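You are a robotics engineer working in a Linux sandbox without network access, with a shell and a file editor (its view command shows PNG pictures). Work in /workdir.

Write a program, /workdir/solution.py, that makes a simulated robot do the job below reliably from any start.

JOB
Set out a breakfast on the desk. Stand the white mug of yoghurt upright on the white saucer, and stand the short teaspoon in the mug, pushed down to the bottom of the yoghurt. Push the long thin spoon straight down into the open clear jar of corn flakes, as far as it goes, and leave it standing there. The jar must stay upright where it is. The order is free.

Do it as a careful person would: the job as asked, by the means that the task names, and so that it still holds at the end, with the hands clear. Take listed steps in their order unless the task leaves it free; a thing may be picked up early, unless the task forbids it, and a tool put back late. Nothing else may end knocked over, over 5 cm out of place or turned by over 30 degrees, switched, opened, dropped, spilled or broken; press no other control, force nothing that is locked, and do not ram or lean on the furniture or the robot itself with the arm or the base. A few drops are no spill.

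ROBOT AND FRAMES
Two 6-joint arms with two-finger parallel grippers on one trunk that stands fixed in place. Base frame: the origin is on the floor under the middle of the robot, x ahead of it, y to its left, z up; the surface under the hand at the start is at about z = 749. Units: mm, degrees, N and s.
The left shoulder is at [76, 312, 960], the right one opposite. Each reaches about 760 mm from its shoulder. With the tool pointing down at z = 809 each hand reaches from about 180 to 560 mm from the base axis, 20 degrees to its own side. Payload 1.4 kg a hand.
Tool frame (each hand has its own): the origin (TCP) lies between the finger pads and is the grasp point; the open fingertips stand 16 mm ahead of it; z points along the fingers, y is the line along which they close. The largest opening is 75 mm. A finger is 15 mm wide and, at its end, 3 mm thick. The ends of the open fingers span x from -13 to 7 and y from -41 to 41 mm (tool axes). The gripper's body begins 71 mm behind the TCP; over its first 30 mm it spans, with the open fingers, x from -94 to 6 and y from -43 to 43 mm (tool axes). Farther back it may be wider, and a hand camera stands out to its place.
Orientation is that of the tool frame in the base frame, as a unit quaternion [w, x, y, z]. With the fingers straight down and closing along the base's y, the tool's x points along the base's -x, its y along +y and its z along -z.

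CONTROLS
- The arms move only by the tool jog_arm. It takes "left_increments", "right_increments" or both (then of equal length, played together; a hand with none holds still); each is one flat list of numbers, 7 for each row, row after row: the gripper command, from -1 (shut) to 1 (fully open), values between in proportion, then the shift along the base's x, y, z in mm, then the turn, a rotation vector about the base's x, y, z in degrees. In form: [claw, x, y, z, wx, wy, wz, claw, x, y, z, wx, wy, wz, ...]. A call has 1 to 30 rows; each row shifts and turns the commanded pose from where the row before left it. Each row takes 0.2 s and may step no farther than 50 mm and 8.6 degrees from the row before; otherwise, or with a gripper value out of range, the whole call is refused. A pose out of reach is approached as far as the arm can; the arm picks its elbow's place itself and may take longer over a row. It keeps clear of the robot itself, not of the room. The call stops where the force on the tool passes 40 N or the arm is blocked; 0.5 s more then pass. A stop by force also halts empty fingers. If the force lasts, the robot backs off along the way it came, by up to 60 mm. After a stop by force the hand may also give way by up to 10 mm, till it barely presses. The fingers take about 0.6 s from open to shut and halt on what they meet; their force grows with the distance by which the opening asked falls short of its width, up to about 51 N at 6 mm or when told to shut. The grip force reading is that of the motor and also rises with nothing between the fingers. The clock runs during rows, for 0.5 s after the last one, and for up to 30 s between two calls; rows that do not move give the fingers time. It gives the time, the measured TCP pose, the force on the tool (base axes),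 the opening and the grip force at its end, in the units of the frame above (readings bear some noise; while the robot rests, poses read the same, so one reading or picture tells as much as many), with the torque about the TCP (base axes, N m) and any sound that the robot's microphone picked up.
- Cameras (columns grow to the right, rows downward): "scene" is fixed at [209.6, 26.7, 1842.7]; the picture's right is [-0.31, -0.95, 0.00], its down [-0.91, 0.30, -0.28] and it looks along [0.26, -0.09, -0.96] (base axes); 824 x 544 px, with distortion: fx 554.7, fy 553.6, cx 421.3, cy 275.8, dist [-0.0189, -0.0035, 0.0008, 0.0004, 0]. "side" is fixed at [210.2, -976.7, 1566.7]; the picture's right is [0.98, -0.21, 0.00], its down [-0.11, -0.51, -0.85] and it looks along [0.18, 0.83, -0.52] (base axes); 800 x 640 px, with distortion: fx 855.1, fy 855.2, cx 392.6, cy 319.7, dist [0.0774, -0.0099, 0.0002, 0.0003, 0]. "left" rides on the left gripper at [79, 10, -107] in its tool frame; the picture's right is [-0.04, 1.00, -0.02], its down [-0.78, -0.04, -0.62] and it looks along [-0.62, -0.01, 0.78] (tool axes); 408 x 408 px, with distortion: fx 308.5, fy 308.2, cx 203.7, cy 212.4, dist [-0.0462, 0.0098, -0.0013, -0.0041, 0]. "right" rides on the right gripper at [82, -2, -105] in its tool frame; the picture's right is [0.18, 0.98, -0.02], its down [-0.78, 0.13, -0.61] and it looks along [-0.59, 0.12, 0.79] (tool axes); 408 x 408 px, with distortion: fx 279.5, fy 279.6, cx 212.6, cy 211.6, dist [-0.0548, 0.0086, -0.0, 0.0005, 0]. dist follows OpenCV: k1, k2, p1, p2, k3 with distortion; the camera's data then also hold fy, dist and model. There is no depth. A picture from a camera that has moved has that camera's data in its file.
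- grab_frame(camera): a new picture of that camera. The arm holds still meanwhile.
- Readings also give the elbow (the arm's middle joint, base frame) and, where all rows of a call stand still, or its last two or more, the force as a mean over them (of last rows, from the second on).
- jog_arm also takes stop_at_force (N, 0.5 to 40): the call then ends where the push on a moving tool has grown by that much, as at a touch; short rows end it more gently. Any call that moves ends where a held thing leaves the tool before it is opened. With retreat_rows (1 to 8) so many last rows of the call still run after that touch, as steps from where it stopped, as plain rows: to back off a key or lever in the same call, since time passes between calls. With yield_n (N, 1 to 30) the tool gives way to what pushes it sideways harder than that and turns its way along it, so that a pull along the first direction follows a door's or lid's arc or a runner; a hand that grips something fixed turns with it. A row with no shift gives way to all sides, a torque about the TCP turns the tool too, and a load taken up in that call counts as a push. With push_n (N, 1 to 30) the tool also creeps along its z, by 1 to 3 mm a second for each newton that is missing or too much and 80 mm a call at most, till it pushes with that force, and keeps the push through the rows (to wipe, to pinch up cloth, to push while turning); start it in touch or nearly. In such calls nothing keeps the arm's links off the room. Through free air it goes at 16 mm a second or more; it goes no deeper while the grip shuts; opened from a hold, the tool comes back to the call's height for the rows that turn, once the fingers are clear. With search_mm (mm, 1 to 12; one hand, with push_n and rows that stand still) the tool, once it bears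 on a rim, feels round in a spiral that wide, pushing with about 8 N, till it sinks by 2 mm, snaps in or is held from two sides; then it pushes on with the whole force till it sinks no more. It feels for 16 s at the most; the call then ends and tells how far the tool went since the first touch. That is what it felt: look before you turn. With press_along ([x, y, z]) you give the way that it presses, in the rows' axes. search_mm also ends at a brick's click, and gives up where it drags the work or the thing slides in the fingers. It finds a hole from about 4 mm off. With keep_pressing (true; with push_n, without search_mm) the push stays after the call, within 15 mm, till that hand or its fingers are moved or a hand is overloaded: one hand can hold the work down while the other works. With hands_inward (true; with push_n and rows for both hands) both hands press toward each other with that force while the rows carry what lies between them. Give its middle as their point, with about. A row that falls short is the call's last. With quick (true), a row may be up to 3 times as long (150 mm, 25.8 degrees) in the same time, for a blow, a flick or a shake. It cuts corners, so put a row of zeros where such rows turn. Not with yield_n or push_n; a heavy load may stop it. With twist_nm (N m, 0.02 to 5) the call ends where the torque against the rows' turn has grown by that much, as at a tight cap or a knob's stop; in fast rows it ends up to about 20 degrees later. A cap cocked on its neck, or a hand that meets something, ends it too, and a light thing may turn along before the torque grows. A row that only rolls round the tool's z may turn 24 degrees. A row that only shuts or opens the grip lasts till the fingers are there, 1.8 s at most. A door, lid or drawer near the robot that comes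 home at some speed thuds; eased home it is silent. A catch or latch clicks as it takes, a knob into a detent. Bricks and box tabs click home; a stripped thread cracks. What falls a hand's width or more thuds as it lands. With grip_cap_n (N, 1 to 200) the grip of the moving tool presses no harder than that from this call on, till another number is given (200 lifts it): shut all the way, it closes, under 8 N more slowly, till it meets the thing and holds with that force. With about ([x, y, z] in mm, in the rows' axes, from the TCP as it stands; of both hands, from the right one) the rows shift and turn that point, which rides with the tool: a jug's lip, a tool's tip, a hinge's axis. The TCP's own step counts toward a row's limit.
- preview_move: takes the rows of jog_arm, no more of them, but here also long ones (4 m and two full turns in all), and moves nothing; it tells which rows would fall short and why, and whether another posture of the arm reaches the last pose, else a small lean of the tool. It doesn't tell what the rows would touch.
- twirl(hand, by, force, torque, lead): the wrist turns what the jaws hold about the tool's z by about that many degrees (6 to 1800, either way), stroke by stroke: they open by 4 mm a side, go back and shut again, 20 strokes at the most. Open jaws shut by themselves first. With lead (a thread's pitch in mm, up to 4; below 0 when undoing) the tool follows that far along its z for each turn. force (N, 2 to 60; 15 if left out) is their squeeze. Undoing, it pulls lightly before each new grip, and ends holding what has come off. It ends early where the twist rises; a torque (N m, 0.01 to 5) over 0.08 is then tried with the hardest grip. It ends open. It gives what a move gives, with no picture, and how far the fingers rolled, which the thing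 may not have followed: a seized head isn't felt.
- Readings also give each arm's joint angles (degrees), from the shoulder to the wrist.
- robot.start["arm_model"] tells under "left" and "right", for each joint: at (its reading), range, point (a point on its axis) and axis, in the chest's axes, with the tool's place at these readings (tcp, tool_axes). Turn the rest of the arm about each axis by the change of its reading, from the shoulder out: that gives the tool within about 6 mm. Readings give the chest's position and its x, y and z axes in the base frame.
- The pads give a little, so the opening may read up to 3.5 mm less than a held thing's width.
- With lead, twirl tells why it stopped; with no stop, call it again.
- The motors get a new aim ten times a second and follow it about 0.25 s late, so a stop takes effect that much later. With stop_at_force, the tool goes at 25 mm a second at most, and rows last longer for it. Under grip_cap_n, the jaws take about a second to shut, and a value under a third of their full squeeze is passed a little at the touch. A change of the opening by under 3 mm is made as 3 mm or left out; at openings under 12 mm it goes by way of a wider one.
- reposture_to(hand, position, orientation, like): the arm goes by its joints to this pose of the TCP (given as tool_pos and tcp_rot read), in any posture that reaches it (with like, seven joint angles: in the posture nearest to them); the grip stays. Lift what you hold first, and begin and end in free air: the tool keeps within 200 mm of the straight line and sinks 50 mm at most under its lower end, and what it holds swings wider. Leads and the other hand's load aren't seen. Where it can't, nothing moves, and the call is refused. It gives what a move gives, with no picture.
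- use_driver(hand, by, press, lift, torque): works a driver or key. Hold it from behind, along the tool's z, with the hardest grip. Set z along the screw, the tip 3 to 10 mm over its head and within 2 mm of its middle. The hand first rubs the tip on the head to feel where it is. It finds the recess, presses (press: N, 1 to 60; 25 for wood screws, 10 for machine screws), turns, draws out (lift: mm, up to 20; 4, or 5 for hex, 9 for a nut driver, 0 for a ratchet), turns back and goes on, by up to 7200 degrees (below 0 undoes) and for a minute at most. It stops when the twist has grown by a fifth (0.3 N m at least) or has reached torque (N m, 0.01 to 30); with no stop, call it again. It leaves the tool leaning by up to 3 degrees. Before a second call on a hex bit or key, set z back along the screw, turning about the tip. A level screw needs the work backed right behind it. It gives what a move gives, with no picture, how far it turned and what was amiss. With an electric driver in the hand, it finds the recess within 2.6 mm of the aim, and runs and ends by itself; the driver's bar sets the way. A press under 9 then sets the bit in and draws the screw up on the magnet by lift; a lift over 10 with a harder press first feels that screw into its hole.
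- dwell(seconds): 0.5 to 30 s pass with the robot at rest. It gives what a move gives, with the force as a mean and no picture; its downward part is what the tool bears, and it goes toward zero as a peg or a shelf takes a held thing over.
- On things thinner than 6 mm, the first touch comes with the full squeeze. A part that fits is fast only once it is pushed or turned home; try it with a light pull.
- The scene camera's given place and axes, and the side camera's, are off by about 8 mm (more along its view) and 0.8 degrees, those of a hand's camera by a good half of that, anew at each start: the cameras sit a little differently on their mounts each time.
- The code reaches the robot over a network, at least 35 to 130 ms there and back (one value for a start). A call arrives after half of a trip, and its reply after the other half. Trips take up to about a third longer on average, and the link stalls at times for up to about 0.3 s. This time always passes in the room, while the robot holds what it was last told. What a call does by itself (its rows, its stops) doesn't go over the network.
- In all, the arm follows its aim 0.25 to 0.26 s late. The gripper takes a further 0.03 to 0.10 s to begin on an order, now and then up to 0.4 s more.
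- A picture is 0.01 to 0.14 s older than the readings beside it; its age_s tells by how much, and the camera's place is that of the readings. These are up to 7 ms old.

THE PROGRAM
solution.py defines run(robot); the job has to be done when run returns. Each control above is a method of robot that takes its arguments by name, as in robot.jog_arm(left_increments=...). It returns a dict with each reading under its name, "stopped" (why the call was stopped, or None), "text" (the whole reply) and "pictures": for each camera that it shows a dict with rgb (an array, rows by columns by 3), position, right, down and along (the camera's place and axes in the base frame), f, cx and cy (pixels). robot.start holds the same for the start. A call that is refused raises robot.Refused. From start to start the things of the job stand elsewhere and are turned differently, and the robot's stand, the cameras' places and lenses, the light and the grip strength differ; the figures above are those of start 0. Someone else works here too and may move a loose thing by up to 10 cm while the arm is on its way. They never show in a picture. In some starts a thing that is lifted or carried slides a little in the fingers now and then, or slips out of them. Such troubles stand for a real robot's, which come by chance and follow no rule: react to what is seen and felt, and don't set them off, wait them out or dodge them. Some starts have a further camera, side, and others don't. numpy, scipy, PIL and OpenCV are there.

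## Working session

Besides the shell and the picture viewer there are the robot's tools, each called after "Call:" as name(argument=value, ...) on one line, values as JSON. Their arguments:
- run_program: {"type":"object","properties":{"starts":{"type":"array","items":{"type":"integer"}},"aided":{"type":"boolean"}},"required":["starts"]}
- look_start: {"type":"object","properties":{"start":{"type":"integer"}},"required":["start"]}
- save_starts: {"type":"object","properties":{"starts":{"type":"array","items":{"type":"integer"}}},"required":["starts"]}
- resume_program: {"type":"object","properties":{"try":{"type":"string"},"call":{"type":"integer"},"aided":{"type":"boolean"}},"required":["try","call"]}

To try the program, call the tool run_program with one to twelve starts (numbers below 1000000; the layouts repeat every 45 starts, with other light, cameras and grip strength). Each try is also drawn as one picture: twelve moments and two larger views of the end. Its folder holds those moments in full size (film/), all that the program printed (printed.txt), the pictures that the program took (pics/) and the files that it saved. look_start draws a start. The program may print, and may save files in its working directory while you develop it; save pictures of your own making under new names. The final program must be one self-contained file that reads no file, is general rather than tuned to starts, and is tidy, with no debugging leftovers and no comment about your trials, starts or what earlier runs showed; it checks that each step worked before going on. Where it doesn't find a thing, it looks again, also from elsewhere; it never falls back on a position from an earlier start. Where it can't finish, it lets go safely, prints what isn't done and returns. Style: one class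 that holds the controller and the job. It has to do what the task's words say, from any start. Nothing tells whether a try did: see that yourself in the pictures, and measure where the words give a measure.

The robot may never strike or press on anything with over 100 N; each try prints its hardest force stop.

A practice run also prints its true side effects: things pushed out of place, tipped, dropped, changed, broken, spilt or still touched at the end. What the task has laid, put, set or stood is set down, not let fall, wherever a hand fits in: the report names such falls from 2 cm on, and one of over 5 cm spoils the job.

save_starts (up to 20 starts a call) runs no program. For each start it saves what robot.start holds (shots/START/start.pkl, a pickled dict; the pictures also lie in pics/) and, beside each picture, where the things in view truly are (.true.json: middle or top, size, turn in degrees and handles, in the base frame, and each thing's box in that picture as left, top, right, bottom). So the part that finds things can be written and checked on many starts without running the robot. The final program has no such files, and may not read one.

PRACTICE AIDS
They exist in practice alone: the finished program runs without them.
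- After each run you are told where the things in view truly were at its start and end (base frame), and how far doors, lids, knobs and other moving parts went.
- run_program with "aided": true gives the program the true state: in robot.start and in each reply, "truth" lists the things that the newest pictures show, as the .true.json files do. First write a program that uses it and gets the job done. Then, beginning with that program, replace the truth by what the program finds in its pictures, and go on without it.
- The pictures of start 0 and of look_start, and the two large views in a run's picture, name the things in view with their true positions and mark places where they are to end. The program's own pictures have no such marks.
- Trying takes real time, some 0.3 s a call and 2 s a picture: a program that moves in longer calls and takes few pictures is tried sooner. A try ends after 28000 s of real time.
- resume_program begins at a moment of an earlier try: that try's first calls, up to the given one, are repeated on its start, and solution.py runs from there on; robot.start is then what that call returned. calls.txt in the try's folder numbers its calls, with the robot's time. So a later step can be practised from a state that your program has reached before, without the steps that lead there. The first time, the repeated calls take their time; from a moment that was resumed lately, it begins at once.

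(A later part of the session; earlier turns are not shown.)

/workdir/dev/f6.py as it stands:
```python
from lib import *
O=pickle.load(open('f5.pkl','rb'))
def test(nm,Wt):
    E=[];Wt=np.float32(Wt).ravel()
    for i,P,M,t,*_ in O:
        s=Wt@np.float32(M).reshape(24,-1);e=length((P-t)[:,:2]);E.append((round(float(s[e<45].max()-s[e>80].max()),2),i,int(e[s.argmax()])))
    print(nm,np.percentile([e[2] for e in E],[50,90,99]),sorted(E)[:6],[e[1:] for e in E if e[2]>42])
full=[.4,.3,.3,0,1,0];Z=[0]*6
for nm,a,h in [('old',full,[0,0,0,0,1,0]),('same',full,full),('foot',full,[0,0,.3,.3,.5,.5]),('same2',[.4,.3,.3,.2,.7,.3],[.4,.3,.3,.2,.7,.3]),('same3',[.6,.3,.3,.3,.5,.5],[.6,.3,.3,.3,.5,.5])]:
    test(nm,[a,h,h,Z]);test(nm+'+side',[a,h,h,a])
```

View /workdir/dev/m1.png

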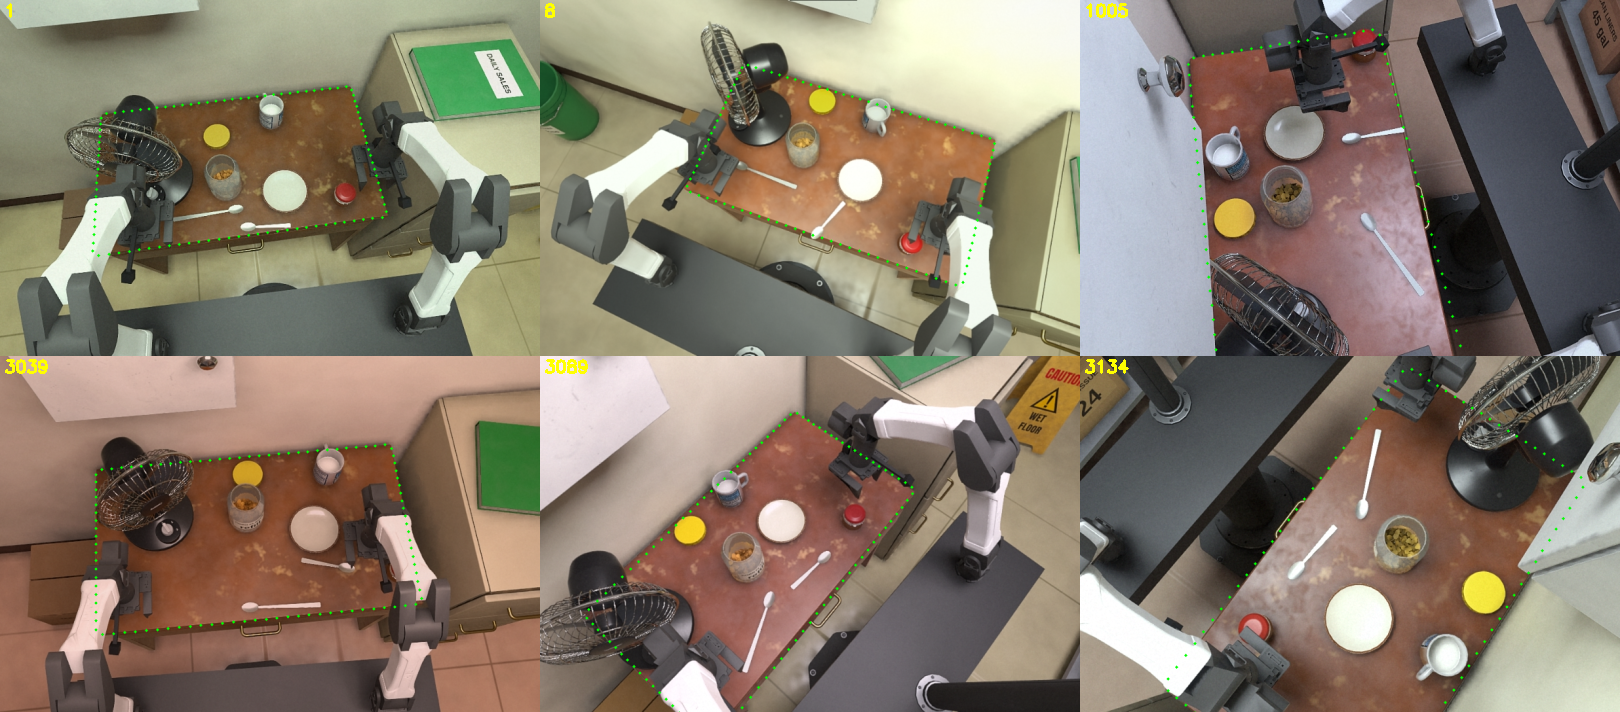

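```bash
cd /workdir/dev; export OMP_NUM_THREADS=1 OPENBLAS_NUM_THREADS=1; time python3 f5.py > /dev/null; python3 f6.py
```

```text
old [14.  25.  37.9] [(0.02, 3037, 20), (0.05, 3007, 20), (0.08, 3082, 18), (0.13, 1055, 12), (0.13, 3035, 10), (0.14, 32, 25)] []
old+side [11.  19.5 29. ] [(0.17, 3037, 20), (0.18, 1027, 8), (0.19, 3057, 19), (0.22, 5, 26), (0.25, 1007, 11), (0.31, 1020, 29)] []
same [13. 25. 40.] [(0.06, 3037, 20), (0.09, 3007, 11), (0.13, 32, 25), (0.13, 1034, 11), (0.14, 3035, 10), (0.15, 12, 30)] []
same+side [11. 20. 28.] [(0.17, 1027, 15), (0.21, 3057, 19), (0.3, 3037, 20), (0.31, 1020, 29), (0.33, 1007, 11), (0.36, 32, 15)] []
foot [13. 25. 40.] [(-0.17, 12, 719), (-0.03, 1034, 51), (0.03, 3037, 20), (0.07, 3007, 11), (0.11, 3118, 17), (0.15, 3035, 10)] [(12, 719), (1034, 51)]
foot+side [11. 20. 28.] [(0.19, 1034, 11), (0.28, 3057, 19), (0.3, 3118, 17), (0.33, 1007, 11), (0.33, 1027, 15), (0.36, 1020, 29)] []
same2 [13.  23.5 34.7] [(0.04, 12, 30), (0.06, 1034, 18), (0.09, 3007, 11), (0.1, 3037, 20), (0.14, 16, 19), (0.14, 3118, 17)] []
same2+side [11.  20.  26.7] [(0.21, 3057, 19), (0.28, 1034, 11), (0.31, 1020, 29), (0.32, 1027, 15), (0.35, 1007, 11), (0.45, 3037, 20)] []
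same3 [13. 26. 39.] [(-0.0, 12, 198), (0.06, 1034, 28), (0.06, 3007, 11), (0.07, 3118, 17), (0.08, 3037, 24), (0.12, 16, 19)] [(12, 198)]
same3+side [10.5 20.  36.8] [(0.25, 3057, 19), (0.27, 1034, 26), (0.29, 1020, 29), (0.31, 1007, 11), (0.38, 1027, 8), (0.44, 5, 42)] []
real	4m5.683s
user	7m43.552s
sys	0m6.742s
```

```bash
cd /workdir; wc -l src/*.py; cat src/00_head.py src/25_scene.py
```

```text
  147 src/00_head.py
   74 src/10_kin.py
  212 src/20_vis.py
  176 src/25_scene.py
  113 src/27_reg.py
  181 src/30_plan.py
  529 src/40_core.py
 1432 total
"""Set out a breakfast: mug on the saucer, teaspoon in the mug, long spoon in the jar.

The scene camera maps the desk. Each hand picture is registered to that map by the pattern of
the desk top, which tells where the hand truly is. Grasps and paths are searched against a
model of the arms and of what stands on the desk. Units: mm, degrees, N, s.
"""
from collections import Counter
from functools import partial
from itertools import product
from types import SimpleNamespace

import cv2
import numpy as np
from scipy.optimize import least_squares
from scipy.sparse.csgraph import dijkstra
from scipy.spatial.transform import Rotation

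# The arms.
SIDE = {"left": 1, "right": -1}
SHOULDER_Z = 959.9
LINKS = ((20, 0, 0), (0, 0, 264), (-60, 0, 245), (0, 0, 74), (0, 0, 0))
JOINT_AXES = (2, 1, 1, 1, 0, 2)
WRIST_TO_TCP = np.array([44.0, 0.0, 166.3])
JOINT_MIN = np.array([-140.0, -60, 28, -85, -85, -115])
JOINT_MAX = np.array([140.0, 115, 165, 86, 85, 115])
JOINT_SCALE = np.array([20.0, 20, 25, 35, 35, 45])
JOINT_SPARE = np.array([5.0, 4, 15, 3.5, 4, 4])
JOINT_GIVE = np.array([0.72, 0.72, 0.72, 5.7, 5.7, 5.7]) / 1000  # degrees per N mm
FOLDS = ((-30, 112, 62), (-42, 120, 62))
LOOKING_RANGE = ((-70, -10, 45, 10, -35, -75), (70, 60, 120, 80, 35, 75))
HAND_OUTLINE = ((-35, 0, -55, 75), (80, 0, -117, 35))
FULL_OPEN = 75.0
FINGER_CORNERS = np.array([[-13.0, 0, 16], [7, 0, 16]])

# The things, at their nominal sizes.
DESK_HALF = np.array([245.0, 448.0])
CUPBOARD = np.array([[105.0, 20, 485], [250, 385, 950]])  # corners, from the middle of the desk
MUG_RADIUS, MUG_HEIGHT, YOGHURT_LEVEL = 39.0, 94.0, 67.0
JAR_RADIUS, JAR_HEIGHT = 50.0, 150.0
SAUCER_RADIUS, SAUCER_HEIGHT = 72.0, 21.0
SPOON_LENGTH = {"long spoon": 216.0, "teaspoon": 151.0}
ROUND_THINGS = {"saucer": (SAUCER_RADIUS, SAUCER_HEIGHT), "lid": (44.0, 16.0),
                "mug": (MUG_RADIUS, MUG_HEIGHT), "timer": (32.0, 62.0),
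                "jar": (JAR_RADIUS, JAR_HEIGHT), "fan": (104.0, 58.0)}
STANDING_SPOONS = {f"standing {name}": (35.0, size + 15) for name, size in SPOON_LENGTH.items()}
DRUMS = {**ROUND_THINGS, **STANDING_SPOONS}
GOALS = {"long spoon": "jar", "mug": "saucer", "teaspoon": "mug"}
FLOORS = {"jar": 4.0, "saucer": 9.0, "mug": 7.0}
MUG_WEIGHT, TOUCH_FORCE, PLUNGE_FORCE, HARD_FORCE = 5.0, 3.0, 5.0, 14.0
WELL_PLAY = 10.0
FAN_HUB, FAN_RADIUS = 265.0, 138.0

# Handling: the opening on the way down, heights above the desk, and the room to keep.
OPENING = 44.0
HOVER, SKIM_HEIGHT, CARRY_HEIGHT = 40.0, 17.0, 40.0
LEAST_ROOM, TIGHT_ROOM, AMPLE_ROOM = 1.0, 10.0, 30.0
DETOUR_COST = 8.0
MOST_SETBACKS, MOST_ROUNDS = 15, 60

# Flakes and yoghurt barely hold a spoon up, so it stands where the rim catches it at once.
OFFSET_AND_LEAN = {"long spoon": (18.0, 3.5), "teaspoon": (14.0, 5.0)}

# How deep the fingers reach below the mug's rim, by the tool's lean from straight down.
RIM_DEPTHS = {0: 18, 20: 19, 40: 20, 50: 20, 57: 19, 63: 17, 69: 14, 75: 11}

# How far off the scene camera, the desk's height and each arm may be before they are calibrated.
DESK_HEIGHT = 749.0
SCENE_DOUBT = np.array([0.8, 0.8, 0.8, 8, 8, 14, 8])
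ARM_DOUBT = np.array([0.7, 1, 0.3, 8, 5, 4, 1, 1, 1.2, 1.5, 2, 4, 0.6, 0.6, 0.6, 1.5, 1, 2])

# Channels of a picture, as weights on the logarithms of red, green and blue; ANY is any contrast.
PALE, WHITE, YELLOW, LIGHT, ANY = range(5)
CHANNELS = np.array([[-1, 1, 0], [-0.5, 0, 1], [0, 1, -1], [0, 1, 0]], np.float32)

UP = np.array([0.0, 0.0, 1.0])


def pose(rotation=(0, 0, 0), shift=(0, 0, 0)):
    """A 4 x 4 pose from a rotation vector and a shift."""
    out = np.eye(4)
    out[:3, :3] = cv2.Rodrigues(np.radians(np.array(rotation, float)))[0]
    out[:3, 3] = shift
    return out


def hinge(axis, angles, shift=(0, 0, 0)):
    """Poses turned about the x, y or z axis (0, 1, 2), one for each angle."""
    angles = np.radians(angles)
    out = np.tile(np.eye(4), np.shape(angles) + (1, 1))
    i, j = (axis + 1) % 3, (axis + 2) % 3
    out[..., i, i] = out[..., j, j] = np.cos(angles)
    out[..., j, i] = np.sin(angles)
    out[..., i, j] = -np.sin(angles)
    out[..., :3, 3] = shift
    return out


def standing(places):
    """The poses of upright things from their places (x, y, z, yaw)."""
    places = np.asarray(places, float)
    return hinge(2, places[..., 3], places[..., :3])


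def shifted(frame, shift):
    return pose(shift=shift) @ frame


def inverse(frame):
    return np.linalg.inv(frame)


def carry(frames, points):
    """Points given in one or many frames, expressed in the frames' parent."""
    points = np.atleast_2d(points)
    return points @ np.swapaxes(frames[..., :3, :3], -1, -2) + frames[..., None, :3, 3]


def turn_between(start, end):
    return np.degrees(Rotation.from_matrix(end[:3, :3] @ start[:3, :3].T).as_rotvec())


def length(vectors):
    return np.linalg.norm(vectors, axis=-1)


def bearing(vectors):
    vectors = np.asarray(vectors)
    return np.degrees(np.arctan2(vectors[..., 1], vectors[..., 0]))


def wrapped(angles):
    return (angles + 180) % 360 - 180


def ring(radius, height, first=-180, last=170, count=36):
    angles = np.radians(np.linspace(first, last, count))
    return np.c_[radius * np.cos(angles), radius * np.sin(angles), np.full(count, height)]


def lattice(*axes):
    return np.stack(np.meshgrid(*axes, indexing="ij"), -1).reshape(-1, len(axes)).astype(float)


def chain(start, end, count):
    return np.linspace(start, end, count)


def bulk(name, place):
    """Points round each convex part of a thing."""
    frame = standing(place)
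    if name in SPOON_LENGTH:
        half = SPOON_LENGTH[name] / 2
        parts = [lattice([-half, half], [-10, 10], [3])]
    elif name == "cupboard":
        parts = [lattice(*chain(*CUPBOARD, 6).T)]
    elif name == "fan":
        head = [np.vstack([ring(r, x)[:, [2, 0, 1]] for r, x in rings]) + FAN_HUB * UP
                for rings in (((134, 37), (100, 77), (100, -3)), ((54, -10), (50, -115)))]
        parts = head + [ring(104, 5), np.vstack([ring(25, 0), ring(25, FAN_HUB)]) - [35, 0, 0]]
    else:
        radius, height = DRUMS[name]
        parts = [np.vstack([ring(radius, 0), ring(radius, height)])]
        if name == "mug":
            parts.append(lattice([39, 72], [-7, 7], [20, 80]))
    return [carry(frame, part) for part in parts]


def find_desk(views, height):
    """The desk's place, x pointing to the wall. All views find it, the first one fits it."""
    spots = lattice(np.arange(0, 950, 26), np.arange(-900, 900, 26), [height])
    pales = [values_at(view, view.channels[..., PALE], spots) for view in views]
    wood = spots[np.any([pale < np.nanpercentile(pale, [3, 70]) @ [0.6, 0.4] for pale in pales], 0)]

    def cover(places):
        return np.hstack([(abs(carry(frames, wood)[..., :2]) < DESK_HALF).all(2).mean(1)
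                          for frames in np.array_split(inverse(standing(places)), 60)])

    def score(places):
        edges = [agreement(view, template("desk", 20), standing(places)) for view in views]
        return cover(places) + np.mean(edges, 0) + 0.5 * match(views[0], "desk", places, 9)

    places = lattice(np.arange(350, 750, 12), np.arange(-560, 560, 12), [height],
                     np.arange(-62, 63, 2))
    places = places[abs(places[:, 3] - bearing(places)) < 24]
    places = places[np.argsort(-cover(places))[:3000]]
    place = climb(score, places[score(places).argmax()], [6, 6, 0, 1], 3)
    return refine(views[0], "desk", place, 6).place


def desk_spots(desk, step, border):
    half = DESK_HALF - border
    local = lattice(np.arange(-half[0], half[0], step), np.arange(-half[1], half[1], step), [0])
    return carry(standing(desk), local)


def values_at(view, image, points):
    pixels = project(view, points)
    return np.concatenate([sample(image, pixels[None, k:k + 30000])[0]
                           for k in range(0, len(pixels), 30000)])


def find_round(view, name, desk, others):
    """Search the desk for a round thing, away from the other things."""
    spots = desk_spots(desk, 6, 25)
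    for other, place in others.items():
        if other in ROUND_THINGS:
            apart = ROUND_THINGS[other][0] + ROUND_THINGS[name][0] - 15
            spots = spots[length(spots[:, :2] - place[:2]) > apart]
    return search(view, name, np.c_[spots, np.zeros(len(spots))], 5)


def find_mug(view, desk, others):
    """Search the saucer for the mug, and then the desk; its yaw is that of its handle."""
    found = None
    if "saucer" in others:
        offsets = lattice(range(-36, 37, 3), range(-36, 37, 3), [FLOORS["saucer"]], [0])
        found = search(view, "mug from above", others["saucer"] + offsets, 3)
    if found is None or found.fit < 0.26:
        found = find_round(view, "mug", desk, others)
        if found.fit < 0.49:
            return None
    yaws = np.arange(-180, 180, 2.0)
    score = agreement(view, template("handle", 0), hinge(2, yaws, found.place[:3]))
    return np.r_[found.place[:3], yaws[sum(np.roll(score, k) for k in range(-3, 4)).argmax()]]


def find_spoon(view, name, desk):
    """Search the desk for a lying spoon, starting from its thin bright streaks."""
    size = int(32 * view.focal[0] / length(desk[:3] - view.camera[:3, 3])) | 1
    disc = cv2.getStructuringElement(cv2.MORPH_ELLIPSE, (size, size))
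    streaks = cv2.morphologyEx(view.channels[..., WHITE], cv2.MORPH_TOPHAT, disc)
    spots = desk_spots(desk, 3, 0)
    strength = np.nan_to_num(values_at(view, streaks * (view.hidden == 0), spots))
    spots = spots[np.argsort(-strength)[:900]]
    yaws = np.arange(-180, 180, 4.0)
    places = np.c_[np.repeat(spots, len(yaws), 0), np.tile(yaws, len(spots))]
    return search(view, name, places, 4)


def fan_marks(view, desk):
    """How much each pixel looks like the fan's wire cage, and like its dark foot and motor."""
    image = visible_channels(view)
    wood = np.nanmedian(values_at(view, image, desk_spots(desk, 15, 0)), 0)
    light = view.channels[..., LIGHT]
    busy = cv2.blur(np.minimum(abs(light - cv2.medianBlur(light, 5)), 0.2), (9, 9))
    grey = (image[..., PALE] - wood[PALE] - 0.2) / 0.1
    return np.tanh(np.minimum([(busy - 0.04) / 0.02, (wood[LIGHT] + 0.1 - light) / 0.2], grey))


def find_fan(views, desk):
    """The fan, which faces away from the wall. The first view finds it, all help with its foot."""
    view, (wires, dark) = views[0], fan_marks(views[0], desk)
    cage = np.vstack([ring(r, x, -20, 200, 12)[:, [2, 0, 1]] for r, x in ((125, 37), (100, 62))])
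    motor = lattice([-100, -75, -50], [-35, 0, 35], [0, 25])
    parts = ((wires, cage + FAN_HUB * UP), (np.fmax(dark, 0.5 * wires), motor + FAN_HUB * UP),
             (np.fmax(dark, wires), ring(92, 8, count=18)))

    def score(places):
        marks = [sample(mark, project(view, carry(standing(places), points)))
                 for mark, points in parts]
        feet = sum(match(other, "fan", places, 10) for other in views)
        return np.nan_to_num(np.hstack(marks), nan=0.2).mean(1) + feet

    def cover(place):
        inside = without(view, {"fan": place}).hidden > 0
        return np.nansum(np.maximum(wires, 0.3 * np.minimum(dark, 0))[inside])

    spots, yaws = desk_spots(desk, 12, 60), desk[3] + np.arange(110, 251, 10)
    places = np.c_[np.repeat(spots, len(yaws), 0), np.tile(yaws, len(spots))]
    foot = climb(score, places[score(places).argmax()], [6, 6, 0, 5], 4)[:3]
    return max((np.r_[foot, yaw] for yaw in np.arange(yaws[0], yaws[-1], 4)), key=cover)


def without(view, things):
    """A copy of a view in which these things are masked."""
    hidden = view.hidden.copy()
    for name, place in things.items():
        for part in bulk(name, place):
            cv2.fillConvexPoly(hidden, cv2.convexHull(np.int32(project(view, part).round())), 1)
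    return SimpleNamespace(**{**vars(view), "hidden": hidden})


def find_thing(view, name, desk, others):
    """The place of a thing beside the others, or None if the view doesn't show it."""
    if name in SPOON_LENGTH:
        found = find_spoon(without(view, others), name, desk)
        least_seen = 0.4 if found.fit > 0.83 and f"standing {name}" not in others else 0.9
        return found.place if found.unbroken > 0.87 and found.seen > least_seen else None
    if name == "mug":
        return find_mug(view, desk, others)
    if name == "jar" and "lid" in others:
        view = without(view, {"lid": others["lid"]})
    found = find_round(view, name, desk, others)
    return found.place if (found.score > 0.55 if name == "jar" else found.fit > 0.42) else None


def finger_template(opening, gap):
    """The outline of the dark fingers as the hand camera sees it, in the tool frame."""
    rows = []
    for side in (-1, 1):
        mirror, out = np.array([1, side, 1]), [0, side * opening / 2, 0]
        for points, normal in ((chain((-8, 0.1, 14), (-40, 1.7, -22), 8), (0, -1, 0)),
                               (chain((6, 1.6, 16), (6, 2.4, 16), 4), (1, 0, 0.6)),
                               (chain((6, 3.2, 14), (6, 5.7, 0), 5), (0, 1, 0)),
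                               (chain((6, 7.3, -10), (6, 21.5, -44), 8), (0, 1, 0))):
            rows.append(edge(points * mirror + out, normal * mirror, gap, LIGHT, -0.4))
    return np.vstack(rows)


def find_fingers(view, mount, opening):
    """How far the fingers lie from where the camera's mount puts them, and how well they fit."""
    view = SimpleNamespace(**{**vars(view), "camera": mount, "hidden": 0 * view.hidden})

    def score(gap, shifts):
        frames = hinge(2, np.zeros(len(shifts)), shifts)
        return agreement(view, finger_template(opening, gap), frames) - 2e-4 * length(shifts) ** 2

    shift = np.zeros(3)
    for gap in (2.0, 1.0, 0.5):
        shift = climb(partial(score, gap), shift, [2 * gap] * 3)
    return shift, agreement(view, finger_template(opening, 1.0), pose(shift=shift)[None])[0]
```

```bash
cd /workdir; cat src/40_core.py
```

```text
class Breakfast:
    """The controller and the job. A step that goes wrong raises RuntimeError and is begun anew."""

    def __init__(self, robot):
        self.robot, self.reply = robot, robot.start
        self.aim = {hand: self.joints(hand) for hand in SIDE}
        self.opening = dict.fromkeys(SIDE, FULL_OPEN)
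        self.arm = {hand: arm_model(hand, 0 * ARM_DOUBT) for hand in SIDE}
        pictures = self.reply["pictures"]
        self.mount = {hand: inverse(self.tool(hand)) @ make_view(pictures[hand]).camera
                      for hand in SIDE}
        self.scene = make_view(pictures["scene"])
        self.height, self.desk, self.things = DESK_HEIGHT, None, {}
        self.sightings, self.calibrated, self.parked, self.done = [], set(), set(), set()
        self.setbacks, self.doubted, self.failed, self.held = Counter(), {}, [], None
        self.first_views = [self.view(camera, pictures[camera]) for camera in ("scene", *SIDE)]

    # Where the arms are.

    def joints(self, hand):
        joints = np.delete(np.array(self.reply[hand + "_joint angles"], float), 2)
        joints[4] -= 90
        joints[[0, 4, 5]] *= -SIDE[hand]
        return joints

    def tool(self, hand):
        return tool_pose(self.arm[hand], self.joints(hand))

    def width(self, hand):
        return self.reply[hand + "_width"]

    def above(self, hand, tool):
        return self.tool(hand)[2, 3] - tool[2, 3]

    def tips(self, hand):
        """Balls that fill the fingers and what they hold, in the tool frame."""
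        tips = finger_balls(max(self.opening[hand], self.width(hand)))
        if self.held and self.held.hand == hand:
            load = thing_balls(self.held.name)
            tips = np.vstack([tips, np.c_[carry(inverse(self.held.hold), load[:, :3]), load[:, 3]]])
        return tips

    # Seeing.

    def view(self, camera, picture=None):
        """A picture, placed as well as is known, with the robot's own parts masked."""
        view = make_view(picture or self.robot.grab_frame(camera=camera)["pictures"][camera])
        if camera in SIDE:
            view.camera = self.tool(camera) @ self.mount[camera]
        elif camera == "scene":
            view.camera = self.scene.camera
        for hand in SIDE:
            links, body, tips = arm_balls(self.arm[hand], self.joints(hand), self.tips(hand))
            if camera not in SIDE:
                cover_balls(view, view.hidden, np.vstack([links, body, tips]),
                            4 if hand in self.calibrated else 14)
            elif camera == hand:
                cover_balls(view, view.hidden, np.vstack([body[:9], tips]), 4)
        return view

    def survey(self, views):
        """Map the desk and what is on it; further views help where the scene view fails."""
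        self.scene = views[0]
        self.desk = find_desk([self.scene, *self.first_views[1:]], self.height)
        found = {name: self.things.pop(name) for name in STANDING_SPOONS if name in self.things}
        found["fan"] = find_fan([self.scene, *self.first_views[1:]], self.desk)
        spoons = sorted(SPOON_LENGTH, key=lambda spoon: spoon in self.done)
        for view, name in product(views, [*ROUND_THINGS, *spoons, spoons[0]]):
            if name not in found and (view is self.scene or name not in self.done & set(spoons)):
                place = find_thing(view, name, self.desk, found)
                if place is not None:
                    found[name] = place
                    found.pop(f"standing {name}", None)
        wanted = set(GOALS) | {GOALS[name] for name in set(GOALS) - self.done}
        obstacles = {name: place for name, place in self.things.items() if name not in wanted}
        self.things = {**obstacles, **found}

    def calibrate(self, hand):
        """Show the desk to a hand's camera from several sides, and fit the arm to the pictures."""
        shots = []
        for posture in self.viewpoints(hand, 6):
            self.travel(hand, posture)
            self.jog(hand, self.aim[hand])
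            shots.append((self.joints(hand), self.view(hand)))
        shift = max((find_fingers(view, self.mount[hand], self.width(hand)) for _, view in shots),
                    key=lambda found: found[1])[0]
        self.mount[hand] = shifted(self.mount[hand], -shift)
        for joints, view in shots:
            spots = shared_spots(view, self.scene, self.desk)
            if spots:
                self.sightings.append((hand, joints, view, *spots))
        self.scene.camera, self.height, self.arm = adjust(self.scene, self.mount, self.sightings)
        if sum(sighting[0] == hand for sighting in self.sightings) >= 4:
            self.calibrated.add(hand)
        for joints, view in shots:
            view.camera = tool_pose(self.arm[hand], joints) @ self.mount[hand]
        return [view for _, view in shots]

    def viewpoints(self, hand, count):
        """Roomy postures, unlike each other, from which the hand's camera looks at the desk."""
        random = np.random.default_rng(len(self.sightings))
        postures = random.uniform(*LOOKING_RANGE, (9000, 6))
        cameras = tool_pose(self.arm[hand], postures) @ self.mount[hand]
        rays, heights = cameras[:, :3, :3] @ [0, -0.35, 1], cameras[:, 2, 3] - self.height
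        spots = cameras[:, :3, 3] - rays * (heights / rays[:, 2])[:, None]
        on_desk = distance(room_solids(self.desk)["desk"], spots - 100 * UP) < -70
        in_scene = values_at(self.scene, np.float32(self.scene.hidden), spots) == 0
        postures = postures[on_desk & in_scene & (rays[:, 2] < -0.68) & (abs(heights - 220) < 80)]
        rooms = self.room(hand)(postures)
        postures = postures[rooms > (55 if (rooms > 55).sum() > 3 * count else 30)]
        if not len(postures):
            raise RuntimeError(f"the {hand} hand has no room to look at the desk")
        chosen = [self.joints(hand)]
        while len(chosen) <= min(count, len(postures)):
            novelty = length((postures[:, None] - chosen) / JOINT_SCALE).min(1)
            chosen.append(postures[novelty.argmax()])
        return sorted(chosen[1:], key=lambda posture: posture[5])

    def doubt(self, name):
        """Break off for a new look, unless such a look has just found the thing at this place."""
        doubted, self.doubted[name] = self.doubted.get(name, np.inf), self.things[name][:2]
        if length(self.things[name][:2] - doubted) > 5:
            raise RuntimeError(f"the {name} is no longer where it was")

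    def confirm(self, names):
        """Check by the scene camera that these things have stayed where they were."""
        views = self.scene, self.view("scene")
        for name in names:
            before, now = (outline_votes(view, name, self.things[name]) for view in views)
            telling = (before > 0.6) & np.isfinite(now)
            self.note("confirm", name, telling.sum(), now[telling].mean() if telling.any() else 0)
            if telling.sum() >= 6 and now[telling].mean() < 0.5:
                self.doubt(name)

    def close_look(self, hand, name):
        """Check a thing by the camera of the hand above it, and place a spoon more exactly."""
        view, place = self.view(hand), self.things[name]
        found = refine(view, "mug from aside" if name == "mug" else name, place)
        self.note("close look", name, found.place - place, found.fit, found.seen)
        if found.fit < (0.33 if name == "mug" else 0.5) or length((found.place - place)[:2]) > 14:
            self.doubt(name)
        elif name in SPOON_LENGTH:
            self.things[name] = found.place

    def sight(self, hand, posture, points):
        """The share of some points that the scene camera would see past an arm."""
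        mask = np.zeros(self.scene.hidden.shape, np.float32)
        balls = np.vstack(arm_balls(self.arm[hand], posture, self.tips(hand)))
        cover_balls(self.scene, mask, balls, 8 if self.held else 25)
        return 1 - np.nan_to_num(values_at(self.scene, mask, points)).mean()

    # Planning.

    def solids(self, hand):
        """All that an arm has to keep clear of, by name."""
        solids = room_solids(self.desk)
        for name, place in self.things.items():
            solids.update(thing_solids(name, place))
        other, = set(SIDE) - {hand}
        links, _, outline = arm_balls(self.arm[other], self.joints(other), HAND_OUTLINE)
        solids["arm"] = [ball(row[:3], row[3]) for row in np.vstack([links, outline])]
        return solids

    def room(self, hand, touching=()):
        """The arm's clearance, as it is equipped now, as a function of its postures."""
        return partial(clearance, self.arm[hand], tips=self.tips(hand), solids=self.solids(hand),
                       touching=touching)

    def rate(self, hand, name, tools, rise, moved=True):
        """The room for coming straight down to each tool pose, to take a thing or to leave it."""
        solids = {key: parts for key, parts in self.solids(hand).items()
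                  if not (moved and key.startswith(name))}
        flat = tools.reshape(-1, 4, 4)
        rooms, left = np.full(len(flat), -99.0), np.arange(len(flat))
        rise = max(rise, HOVER)
        for height in (0, rise):
            joints = joints_for(self.arm[hand], shifted(flat[left], height * UP))
            left = left[joint_room(joints) > 0]
        rooms[left] = AMPLE_ROOM
        for height in np.linspace(0, rise, int(rise / 50) + 2):
            joints = joints_for(self.arm[hand], shifted(flat[left], height * UP))
            room = clearance(self.arm[hand], joints, finger_balls(OPENING), solids, ("desk", name))
            rooms[left] = np.minimum(rooms[left], room)
            left = left[room > 0]
        return rooms.reshape(tools.shape[:-2])

    def goal(self, name):
        """The poses in which a thing may end, and the height from which it comes down into them."""
        host = GOALS[name]
        frames = hinge(2, np.arange(0, 360, 10), self.things[host][:3] + FLOORS[host] * UP)
        if name == "mug":
            return frames, CARRY_HEIGHT - FLOORS[host]
        offset, lean = OFFSET_AND_LEAN[name]
        return (frames @ hinge(1, lean, (offset, 0, 0)) @ hinge(1, 90, SPOON_LENGTH[name] / 2 * UP),
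                ROUND_THINGS[host][1] - FLOORS[host] + 25)

    def elbow_room(self, name, frames):
        """How far a thing would be from the other things in each of these poses."""
        parts = [part for other, place in self.things.items() if other != name
                 for parts in thing_solids(other, place).values() for part in parts]
        balls = thing_balls(name)
        return (distance(parts, carry(frames, balls[:, :3])) - balls[:, 3]).min(-1)

    def free_poses(self, name):
        """Poses on the desk in which a thing would be free and in sight of the scene camera."""
        spots, yaws = desk_spots(self.desk, 35, 45), np.arange(0, 360, 15)
        frames = hinge(2, np.tile(yaws, len(spots)), np.repeat(spots, len(yaws), 0))
        frames = frames[self.elbow_room(name, frames) > 20]
        points = carry(frames, thing_balls(name)[:, :3] * [1, 1, 0])
        on_desk = distance(room_solids(self.desk)["desk"], points - 100 * UP) < -35
        view = without(self.scene, {k: place for k, place in self.things.items() if k != name})
        in_sight = sample(np.float32(view.hidden), project(view, points)) == 0
        return frames[(on_desk & in_sight).all(1)]

    def options(self, hand, name):
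        """Every grasp of a thing, with the room that a hand has to take it and to finish."""
        takes, holds, costs, risks = grasps(name)
        origin, (frames, rise) = standing(self.things[name]), self.goal(name)
        taking = self.rate(hand, name, origin @ takes, HOVER, moved=False)
        turned = self.elbow_room(name, origin @ takes @ inverse(holds))
        taking[turned < min(self.elbow_room(name, origin), 0) - 6] = -99
        unique, index = np.unique(holds, axis=0, return_inverse=True)
        ending = self.rate(hand, name, frames[:, None] @ unique, rise).max(0)[index.ravel()]
        costs += 3 * (hand not in self.calibrated)
        costs += 1.5 * sum(alike(takes, one.take) for one in self.failed if one.hand == hand) ** 2
        return SimpleNamespace(hand=hand, takes=takes, holds=holds, taking=taking, ending=ending,
                               costs=costs, final_costs=costs + risks)

    def plans(self, name):
        """Ways to bring a thing to its goal or, if those are tight, to a better place first."""
        def plan(option, k, value, frames, rise):
            return SimpleNamespace(name=name, hand=option.hand, take=option.takes[k], worth=value,
                                   hold=option.holds[k], origin=standing(self.things[name]),
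                                   frames=frames, rise=rise, final=len(frames) > 1)

        options, plans = [self.options(hand, name) for hand in SIDE], []
        for option in options:
            values = worth(np.minimum(option.taking, option.ending), option.final_costs)
            plans.append(plan(option, values.argmax(), values.max(), *self.goal(name)))
        stops = self.free_poses(name)
        if max(one.worth for one in plans) > AMPLE_ROOM - 2 * DETOUR_COST or not len(stops):
            return plans

        def stop_values(option, rooms, costs):
            for k in best_few(option.holds, worth(rooms, costs)):
                room = self.rate(option.hand, name, stops @ option.holds[k], HOVER)
                yield k, worth(np.minimum(room, rooms[k]), costs[k]) + 0.05 * room

        onward = np.full(len(stops), -999.0)
        for option in options:
            for _, values in stop_values(option, option.ending, option.final_costs):
                onward = np.maximum(onward, values)
        way = sum(length(stops[:, :3, 3] - self.things[end][:3]) for end in (name, GOALS[name]))
        rise = SKIM_HEIGHT if name == "mug" else HOVER
        if name == "mug":
            passing = np.tile(standing(self.things[name]), (8, len(stops), 1, 1))
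            passing[..., :3, 3] = chain(stops[:, :3, 3], self.things[name][:3], 9)[:8]
            way += 300 * (self.elbow_room(name, passing).min(0) < 5)
        for option in options:
            for k, values in stop_values(option, option.taking, option.costs):
                best = (values + onward - 0.02 * way).argmax()
                value = min(values[best], onward[best]) - DETOUR_COST
                plans.append(plan(option, k, value, stops[[best]], rise))
        return plans

    # Moving.

    def jog(self, hand, aims, pace=1.0, rest=0):
        """Play a path of joint aims, easing in and out."""
        self.parked.discard(hand)
        nominal = arm_model(hand, 0 * ARM_DOUBT)
        aims = polyline(np.vstack([self.aim[hand], aims]), JOINT_SCALE)
        aims = np.clip(aims, JOINT_MIN - JOINT_SPARE, JOINT_MAX + JOINT_SPARE)
        way = length(np.diff(tool_pose(nominal, aims)[:, :3, 3], axis=0)) / 28
        effort = np.r_[0, np.cumsum(np.maximum(way, length(np.diff(aims, axis=0)) / 5))]
        for count in range(int(effort[-1] / pace) + 2, 999):
            speed = np.minimum(np.minimum(np.arange(count), np.arange(count)[::-1]) + 1, 3)
            marks = effort[-1] * np.r_[0, np.cumsum(speed)] / speed.sum()
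            tools = tool_pose(nominal, np.transpose([np.interp(marks, effort, a) for a in aims.T]))
            turns = [turn_between(a, b) for a, b in zip(tools, tools[1:])]
            rows = np.c_[np.diff(tools[:, :3, 3], axis=0), turns]
            if length(turns).max() < 8 and length(rows[:, :3]).max() < 40:
                break
        rows = np.vstack([rows, np.zeros((rest, 6))])
        rows = np.c_[np.full(len(rows), 2 * self.opening[hand] / FULL_OPEN - 1), rows]
        self.aim[hand] = aims[-1]
        for first in range(0, len(rows), 30):
            some = rows[first:first + 30].ravel().tolist()
            self.reply = self.robot.jog_arm(**{hand + "_increments": some})
            if self.reply["stopped"]:
                self.aim[hand] = self.joints(hand)
                raise RuntimeError(self.reply["stopped"])
        if self.held and self.width(self.held.hand) < 1.5:
            raise RuntimeError(f"the {self.held.name} is not in the fingers")

    def grip(self, hand, opening):
        self.opening[hand] = opening
        self.jog(hand, self.aim[hand], rest=3)

    def travel(self, hand, joints, pace=1.0):
        """Go to a posture by a way that is clear."""
        room = self.room(hand)
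        for margin in (35, 22, 12):
            path = route(self.joints(hand), joints, room, JOINT_SCALE, margin)
            if path is not None:
                return self.jog(hand, path[1:], pace)
        raise RuntimeError(f"no clear way for the {hand} arm")

    def step(self, hand, tool):
        """Add to the aim what the joints lack of a pose, which makes up for friction and load."""
        lack = joints_for(self.arm[hand], tool) - self.joints(hand)
        self.jog(hand, self.aim[hand] + lack, 0.4)
        self.note("   step", self.tool(hand)[:3, 3] - tool[:3, 3], turn_between(tool, self.tool(hand)), "z %.1f" % (self.tool(hand)[2, 3] - self.height), self.reply[hand + "_contact_force"], self.width(hand))

    def settle(self, hand, tool, within=2.0):
        for _ in range(5):
            now = self.tool(hand)
            if max(length((now - tool)[:3, 3]), 2.5 * length(turn_between(now, tool))) < within:
                break
            self.step(hand, tool)

    def slide(self, hand, tool, goal, firmness=40):
        """Follow the vertical through a pose to a height above it. False if the tool stalls over
        so many mm of aim on the way, or comes to press hard."""
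        way, stalled = np.sign(goal - self.above(hand, tool)), 0
        while way * (goal - (height := self.above(hand, tool))) > 2:
            stride = min(np.clip(height / 2, 6, 18) if way < 0 else 18, abs(goal - height))
            self.step(hand, shifted(tool, (height + way * stride) * UP))
            stalled = max(stalled + stride - 1.5 * way * (self.above(hand, tool) - height), 0)
            pressing = self.reply[hand + "_contact_force"][2] > HARD_FORCE
            if stalled > (3 if pressing else firmness):
                return False
        return True

    def bear(self, hand, force, point=FINGER_CORNERS[1]):
        """Aim so that the soft joints lift a point of the tool with a force, or press it down."""
        joints = self.joints(hand)
        heights = carry(tool_pose(self.arm[hand], joints + np.eye(7, 6)), point)[:, 0, 2]
        self.jog(hand, joints + force * np.degrees(heights[:6] - heights[6]) * JOINT_GIVE, 0.4)

    def glide(self, hand, goal, lowest):
        """Carry the mug upright and as low as it can go, until it is above a pose."""
        hold = self.held.hold
        start, end = (np.r_[frame[:2, 3], bearing(frame[:2, 0])]
                      for frame in (self.tool(hand) @ inverse(hold), goal))
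        end[2] = start[2] + wrapped(end[2] - start[2])
        flat_things = ["saucer", "lid", *set(SPOON_LENGTH) - self.done]

        def tools(places):
            return standing(np.insert(places, 2, self.height + height, axis=1)) @ hold

        for height, margin in product(sorted({lowest, CARRY_HEIGHT, 90, 180}), (22, 14, 8)):
            room = self.room(hand, ["desk"] + flat_things * (height >= CARRY_HEIGHT))
            path = route(start, end, lambda places: room(joints_for(self.arm[hand], tools(places))),
                         np.array([80.0, 80, 25]), margin)
            if path is not None:
                self.slide(hand, tools(path)[0], 0, 60)
                for tool in tools(path[::-3][::-1]):
                    self.settle(hand, tool, 8)
                return
        raise RuntimeError("no clear way for the mug")

    def park(self, hand):
        """Fold an arm where it hides the least of the desk from the scene camera."""
        postures = np.array([[turn, *fold, 0, 0] for turn in range(-60, 61, 15) for fold in FOLDS])
        sights = [self.sight(hand, posture, desk_spots(self.desk, 40, 0)) for posture in postures]
        values = (np.minimum(self.room(hand)(postures), 60) + 300 * np.array(sights)
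                  - abs(postures[:, 0] - 20 * SIDE[hand]) / 15)
        self.travel(hand, postures[values.argmax()])
        self.parked.add(hand)

    # The job.

    def pick(self, plan):
        """Come down on a thing, pinch it and lift it a little."""
        name, hand = plan.name, plan.hand
        hover = shifted(plan.origin @ plan.take, HOVER * UP)
        self.grip(hand, OPENING)
        self.travel(hand, joints_for(self.arm[hand], hover))
        self.settle(hand, hover, 3)
        self.confirm(set(FLOORS) & set(self.things))
        self.close_look(hand, name)
        tool = standing(self.things[name]) @ plan.take
        if not self.slide(hand, tool, 0 if name == "mug" else 10):
            self.slide(hand, tool, HOVER, 120)
            raise RuntimeError(f"the fingers don't get down to the {name}")
        if name in SPOON_LENGTH:
            self.slide(hand, tool, -14, 8)
            self.bear(hand, -TOUCH_FORCE)
        self.note("down", self.above(hand, tool))
        self.held = plan
        del self.things[name]
        self.grip(hand, 0)
        self.note("shut", self.width(hand), self.reply[hand + "_gripper_force"])
        width = self.width(hand)
        if not 3 < width < (12.5 if plan.final and name in SPOON_LENGTH else 24):
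            self.release(HOVER)
            raise RuntimeError(f"the fingers have no proper hold of the {name}")
        self.bear(hand, MUG_WEIGHT if name == "mug" else 0, inverse(plan.hold)[:3, 3])
        self.slide(hand, tool, SKIM_HEIGHT if name == "mug" else HOVER, 120)
        self.view(hand)
        if plan.final and self.width(hand) < 0.6 * width:
            raise RuntimeError(f"the {name} is sliding out of the fingers")

    def set_down(self, frames, rise, host=None):
        """Bring what is held into the roomiest of some poses, press it home and let it go."""
        name, hand, hold = self.held.name, self.held.hand, self.held.hold
        hosts = {host, GOALS.get(host)} & set(self.things)
        postures = joints_for(self.arm[hand], shifted(frames @ hold, rise * UP))
        twists = 0.1 * abs(postures[:, 4]) + 0.02 * abs(postures[:, 5] - self.joints(hand)[5])
        values = worth(self.rate(hand, name, frames @ hold, rise), twists)
        for k, watched in product(np.flatnonzero(values > -90), hosts):
            outline = bulk(watched, self.things[watched])[0]
            values[k] += 25 * min(self.sight(hand, postures[k], outline), 0.3)
        frame = frames[values.argmax()]
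        tool = frame @ hold
        if name == "mug":
            self.glide(hand, frame, CARRY_HEIGHT if self.held.final else SKIM_HEIGHT)
        else:
            self.travel(hand, joints_for(self.arm[hand], shifted(tool, rise * UP)), 0.8)
        self.settle(hand, shifted(tool, rise * UP), 3)
        if hosts:
            self.confirm(hosts)
        self.view(hand)
        if not self.slide(hand, tool, 10) and self.above(hand, tool) > 25:
            self.slide(hand, tool, rise, 120)
            raise RuntimeError(f"the {name} meets something on its way down")
        self.slide(hand, tool, -25, 20 if name == "mug" else 10)
        if host and name in SPOON_LENGTH:
            self.note("touch", self.above(hand, tool))
            self.bear(hand, -PLUNGE_FORCE)
        self.note("bottom", self.above(hand, tool))
        self.bear(hand, 0)
        self.settle(hand, shifted(tool, self.above(hand, tool) * UP), 2.5)
        self.view(hand)
        self.release(max(rise, HOVER))

    def release(self, rise):
        """Open the hand if the thing is still in it, and draw the fingers up and away."""
        plan, self.held = self.held, None
        tool = self.tool(plan.hand)
        frame = tool @ inverse(plan.hold)
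        if frame[2, 0] < -0.9:
            top = carry(frame, [-SPOON_LENGTH[plan.name] / 2, 0, 0])[0]
            self.things[f"standing {plan.name}"] = np.r_[top[:2], self.height, 0]
        else:
            self.things[plan.name] = np.r_[frame[:2, 3], self.height, bearing(frame[:2, 0])]
        if self.width(plan.hand) > 1.5:
            self.grip(plan.hand, OPENING)
        self.slide(plan.hand, tool, rise)

    def put_back(self):
        """Free the hand after a step has gone wrong."""
        plan = self.held
        if self.width(plan.hand) > 1.5:
            try:
                self.set_down(plan.origin[None], min(plan.rise, HOVER))
            except RuntimeError:
                if self.held and self.width(plan.hand) > 1.5:
                    self.slide(plan.hand, self.tool(plan.hand), -400, 30)
        if self.held:
            self.release(HOVER)

    def look(self, views=()):
        """Fold the arms away, map the desk anew and see what is done."""
        for hand in SIDE:
            if hand not in self.parked:
                self.park(hand)
        self.survey([self.view("scene"), *views])
        self.done -= set(SPOON_LENGTH) & set(self.things)
        if {"mug", "saucer"} <= set(self.things):
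            offset = length((self.things["mug"] - self.things["saucer"])[:2])
            self.note("mug off saucer", offset)
            seated = offset < WELL_PLAY * (2 if "teaspoon" in self.done else 1)
            self.done = self.done | {"mug"} if seated else self.done - {"mug"}

    def advance(self, name):
        """Take the next step that brings a thing toward its goal."""
        needed = {name, GOALS[name]}
        if needed - set(self.things):
            self.look([view for hand in SIDE for view in self.calibrate(hand)])
        for missing in needed - set(self.things):
            self.setbacks[name] += 5
            raise RuntimeError(f"the {missing} is nowhere to be seen")
        plan = max(self.plans(name), key=lambda one: one.worth)
        self.note("plan", name, plan.hand, plan.final, plan.worth, plan.take[:3, 2], plan.take[:3, 3])
        if plan.worth < (-90 if self.setbacks[name] else -10):
            self.setbacks[name] += 2
            raise RuntimeError(f"no hand has room to bring the {name} to the {GOALS[name]}")
        if plan.hand not in self.calibrated:
            self.calibrate(plan.hand)
            return
        self.failed.append(plan)
        self.pick(plan)
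        self.set_down(plan.frames, plan.rise, GOALS[name] if plan.final else None)
        self.failed.clear()
        if plan.final:
            self.done.add(name)

    def next_thing(self):
        """What to work on: the teaspoon waits for the mug, and what keeps failing waits a while."""
        todo = [name for name in GOALS
                if name not in self.done and self.setbacks[name] < MOST_SETBACKS]
        ready = [name for name in todo if GOALS[name] not in todo]
        return min(ready, key=lambda name: self.setbacks[name] // 3, default=None)

    def note(self, *words):
        pass

    def run(self):
        self.survey(self.first_views[:1])
        for rounds_left in range(MOST_ROUNDS, 0, -1):
            name = None
            try:
                if self.held:
                    self.put_back()
                self.look()
                name = self.next_thing()
                if name is None or rounds_left <= 3:
                    break
                self.advance(name)
            except (RuntimeError, ValueError, cv2.error, self.robot.Refused) as trouble:
                self.note("TROUBLE", trouble)
                self.setbacks[name] += 1
                print(f"Taking a new look: {trouble}")
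        for name in GOALS:
            if name not in self.done:
                print(f"Not done: the {name} has not been brought to the {GOALS[name]}.")
```

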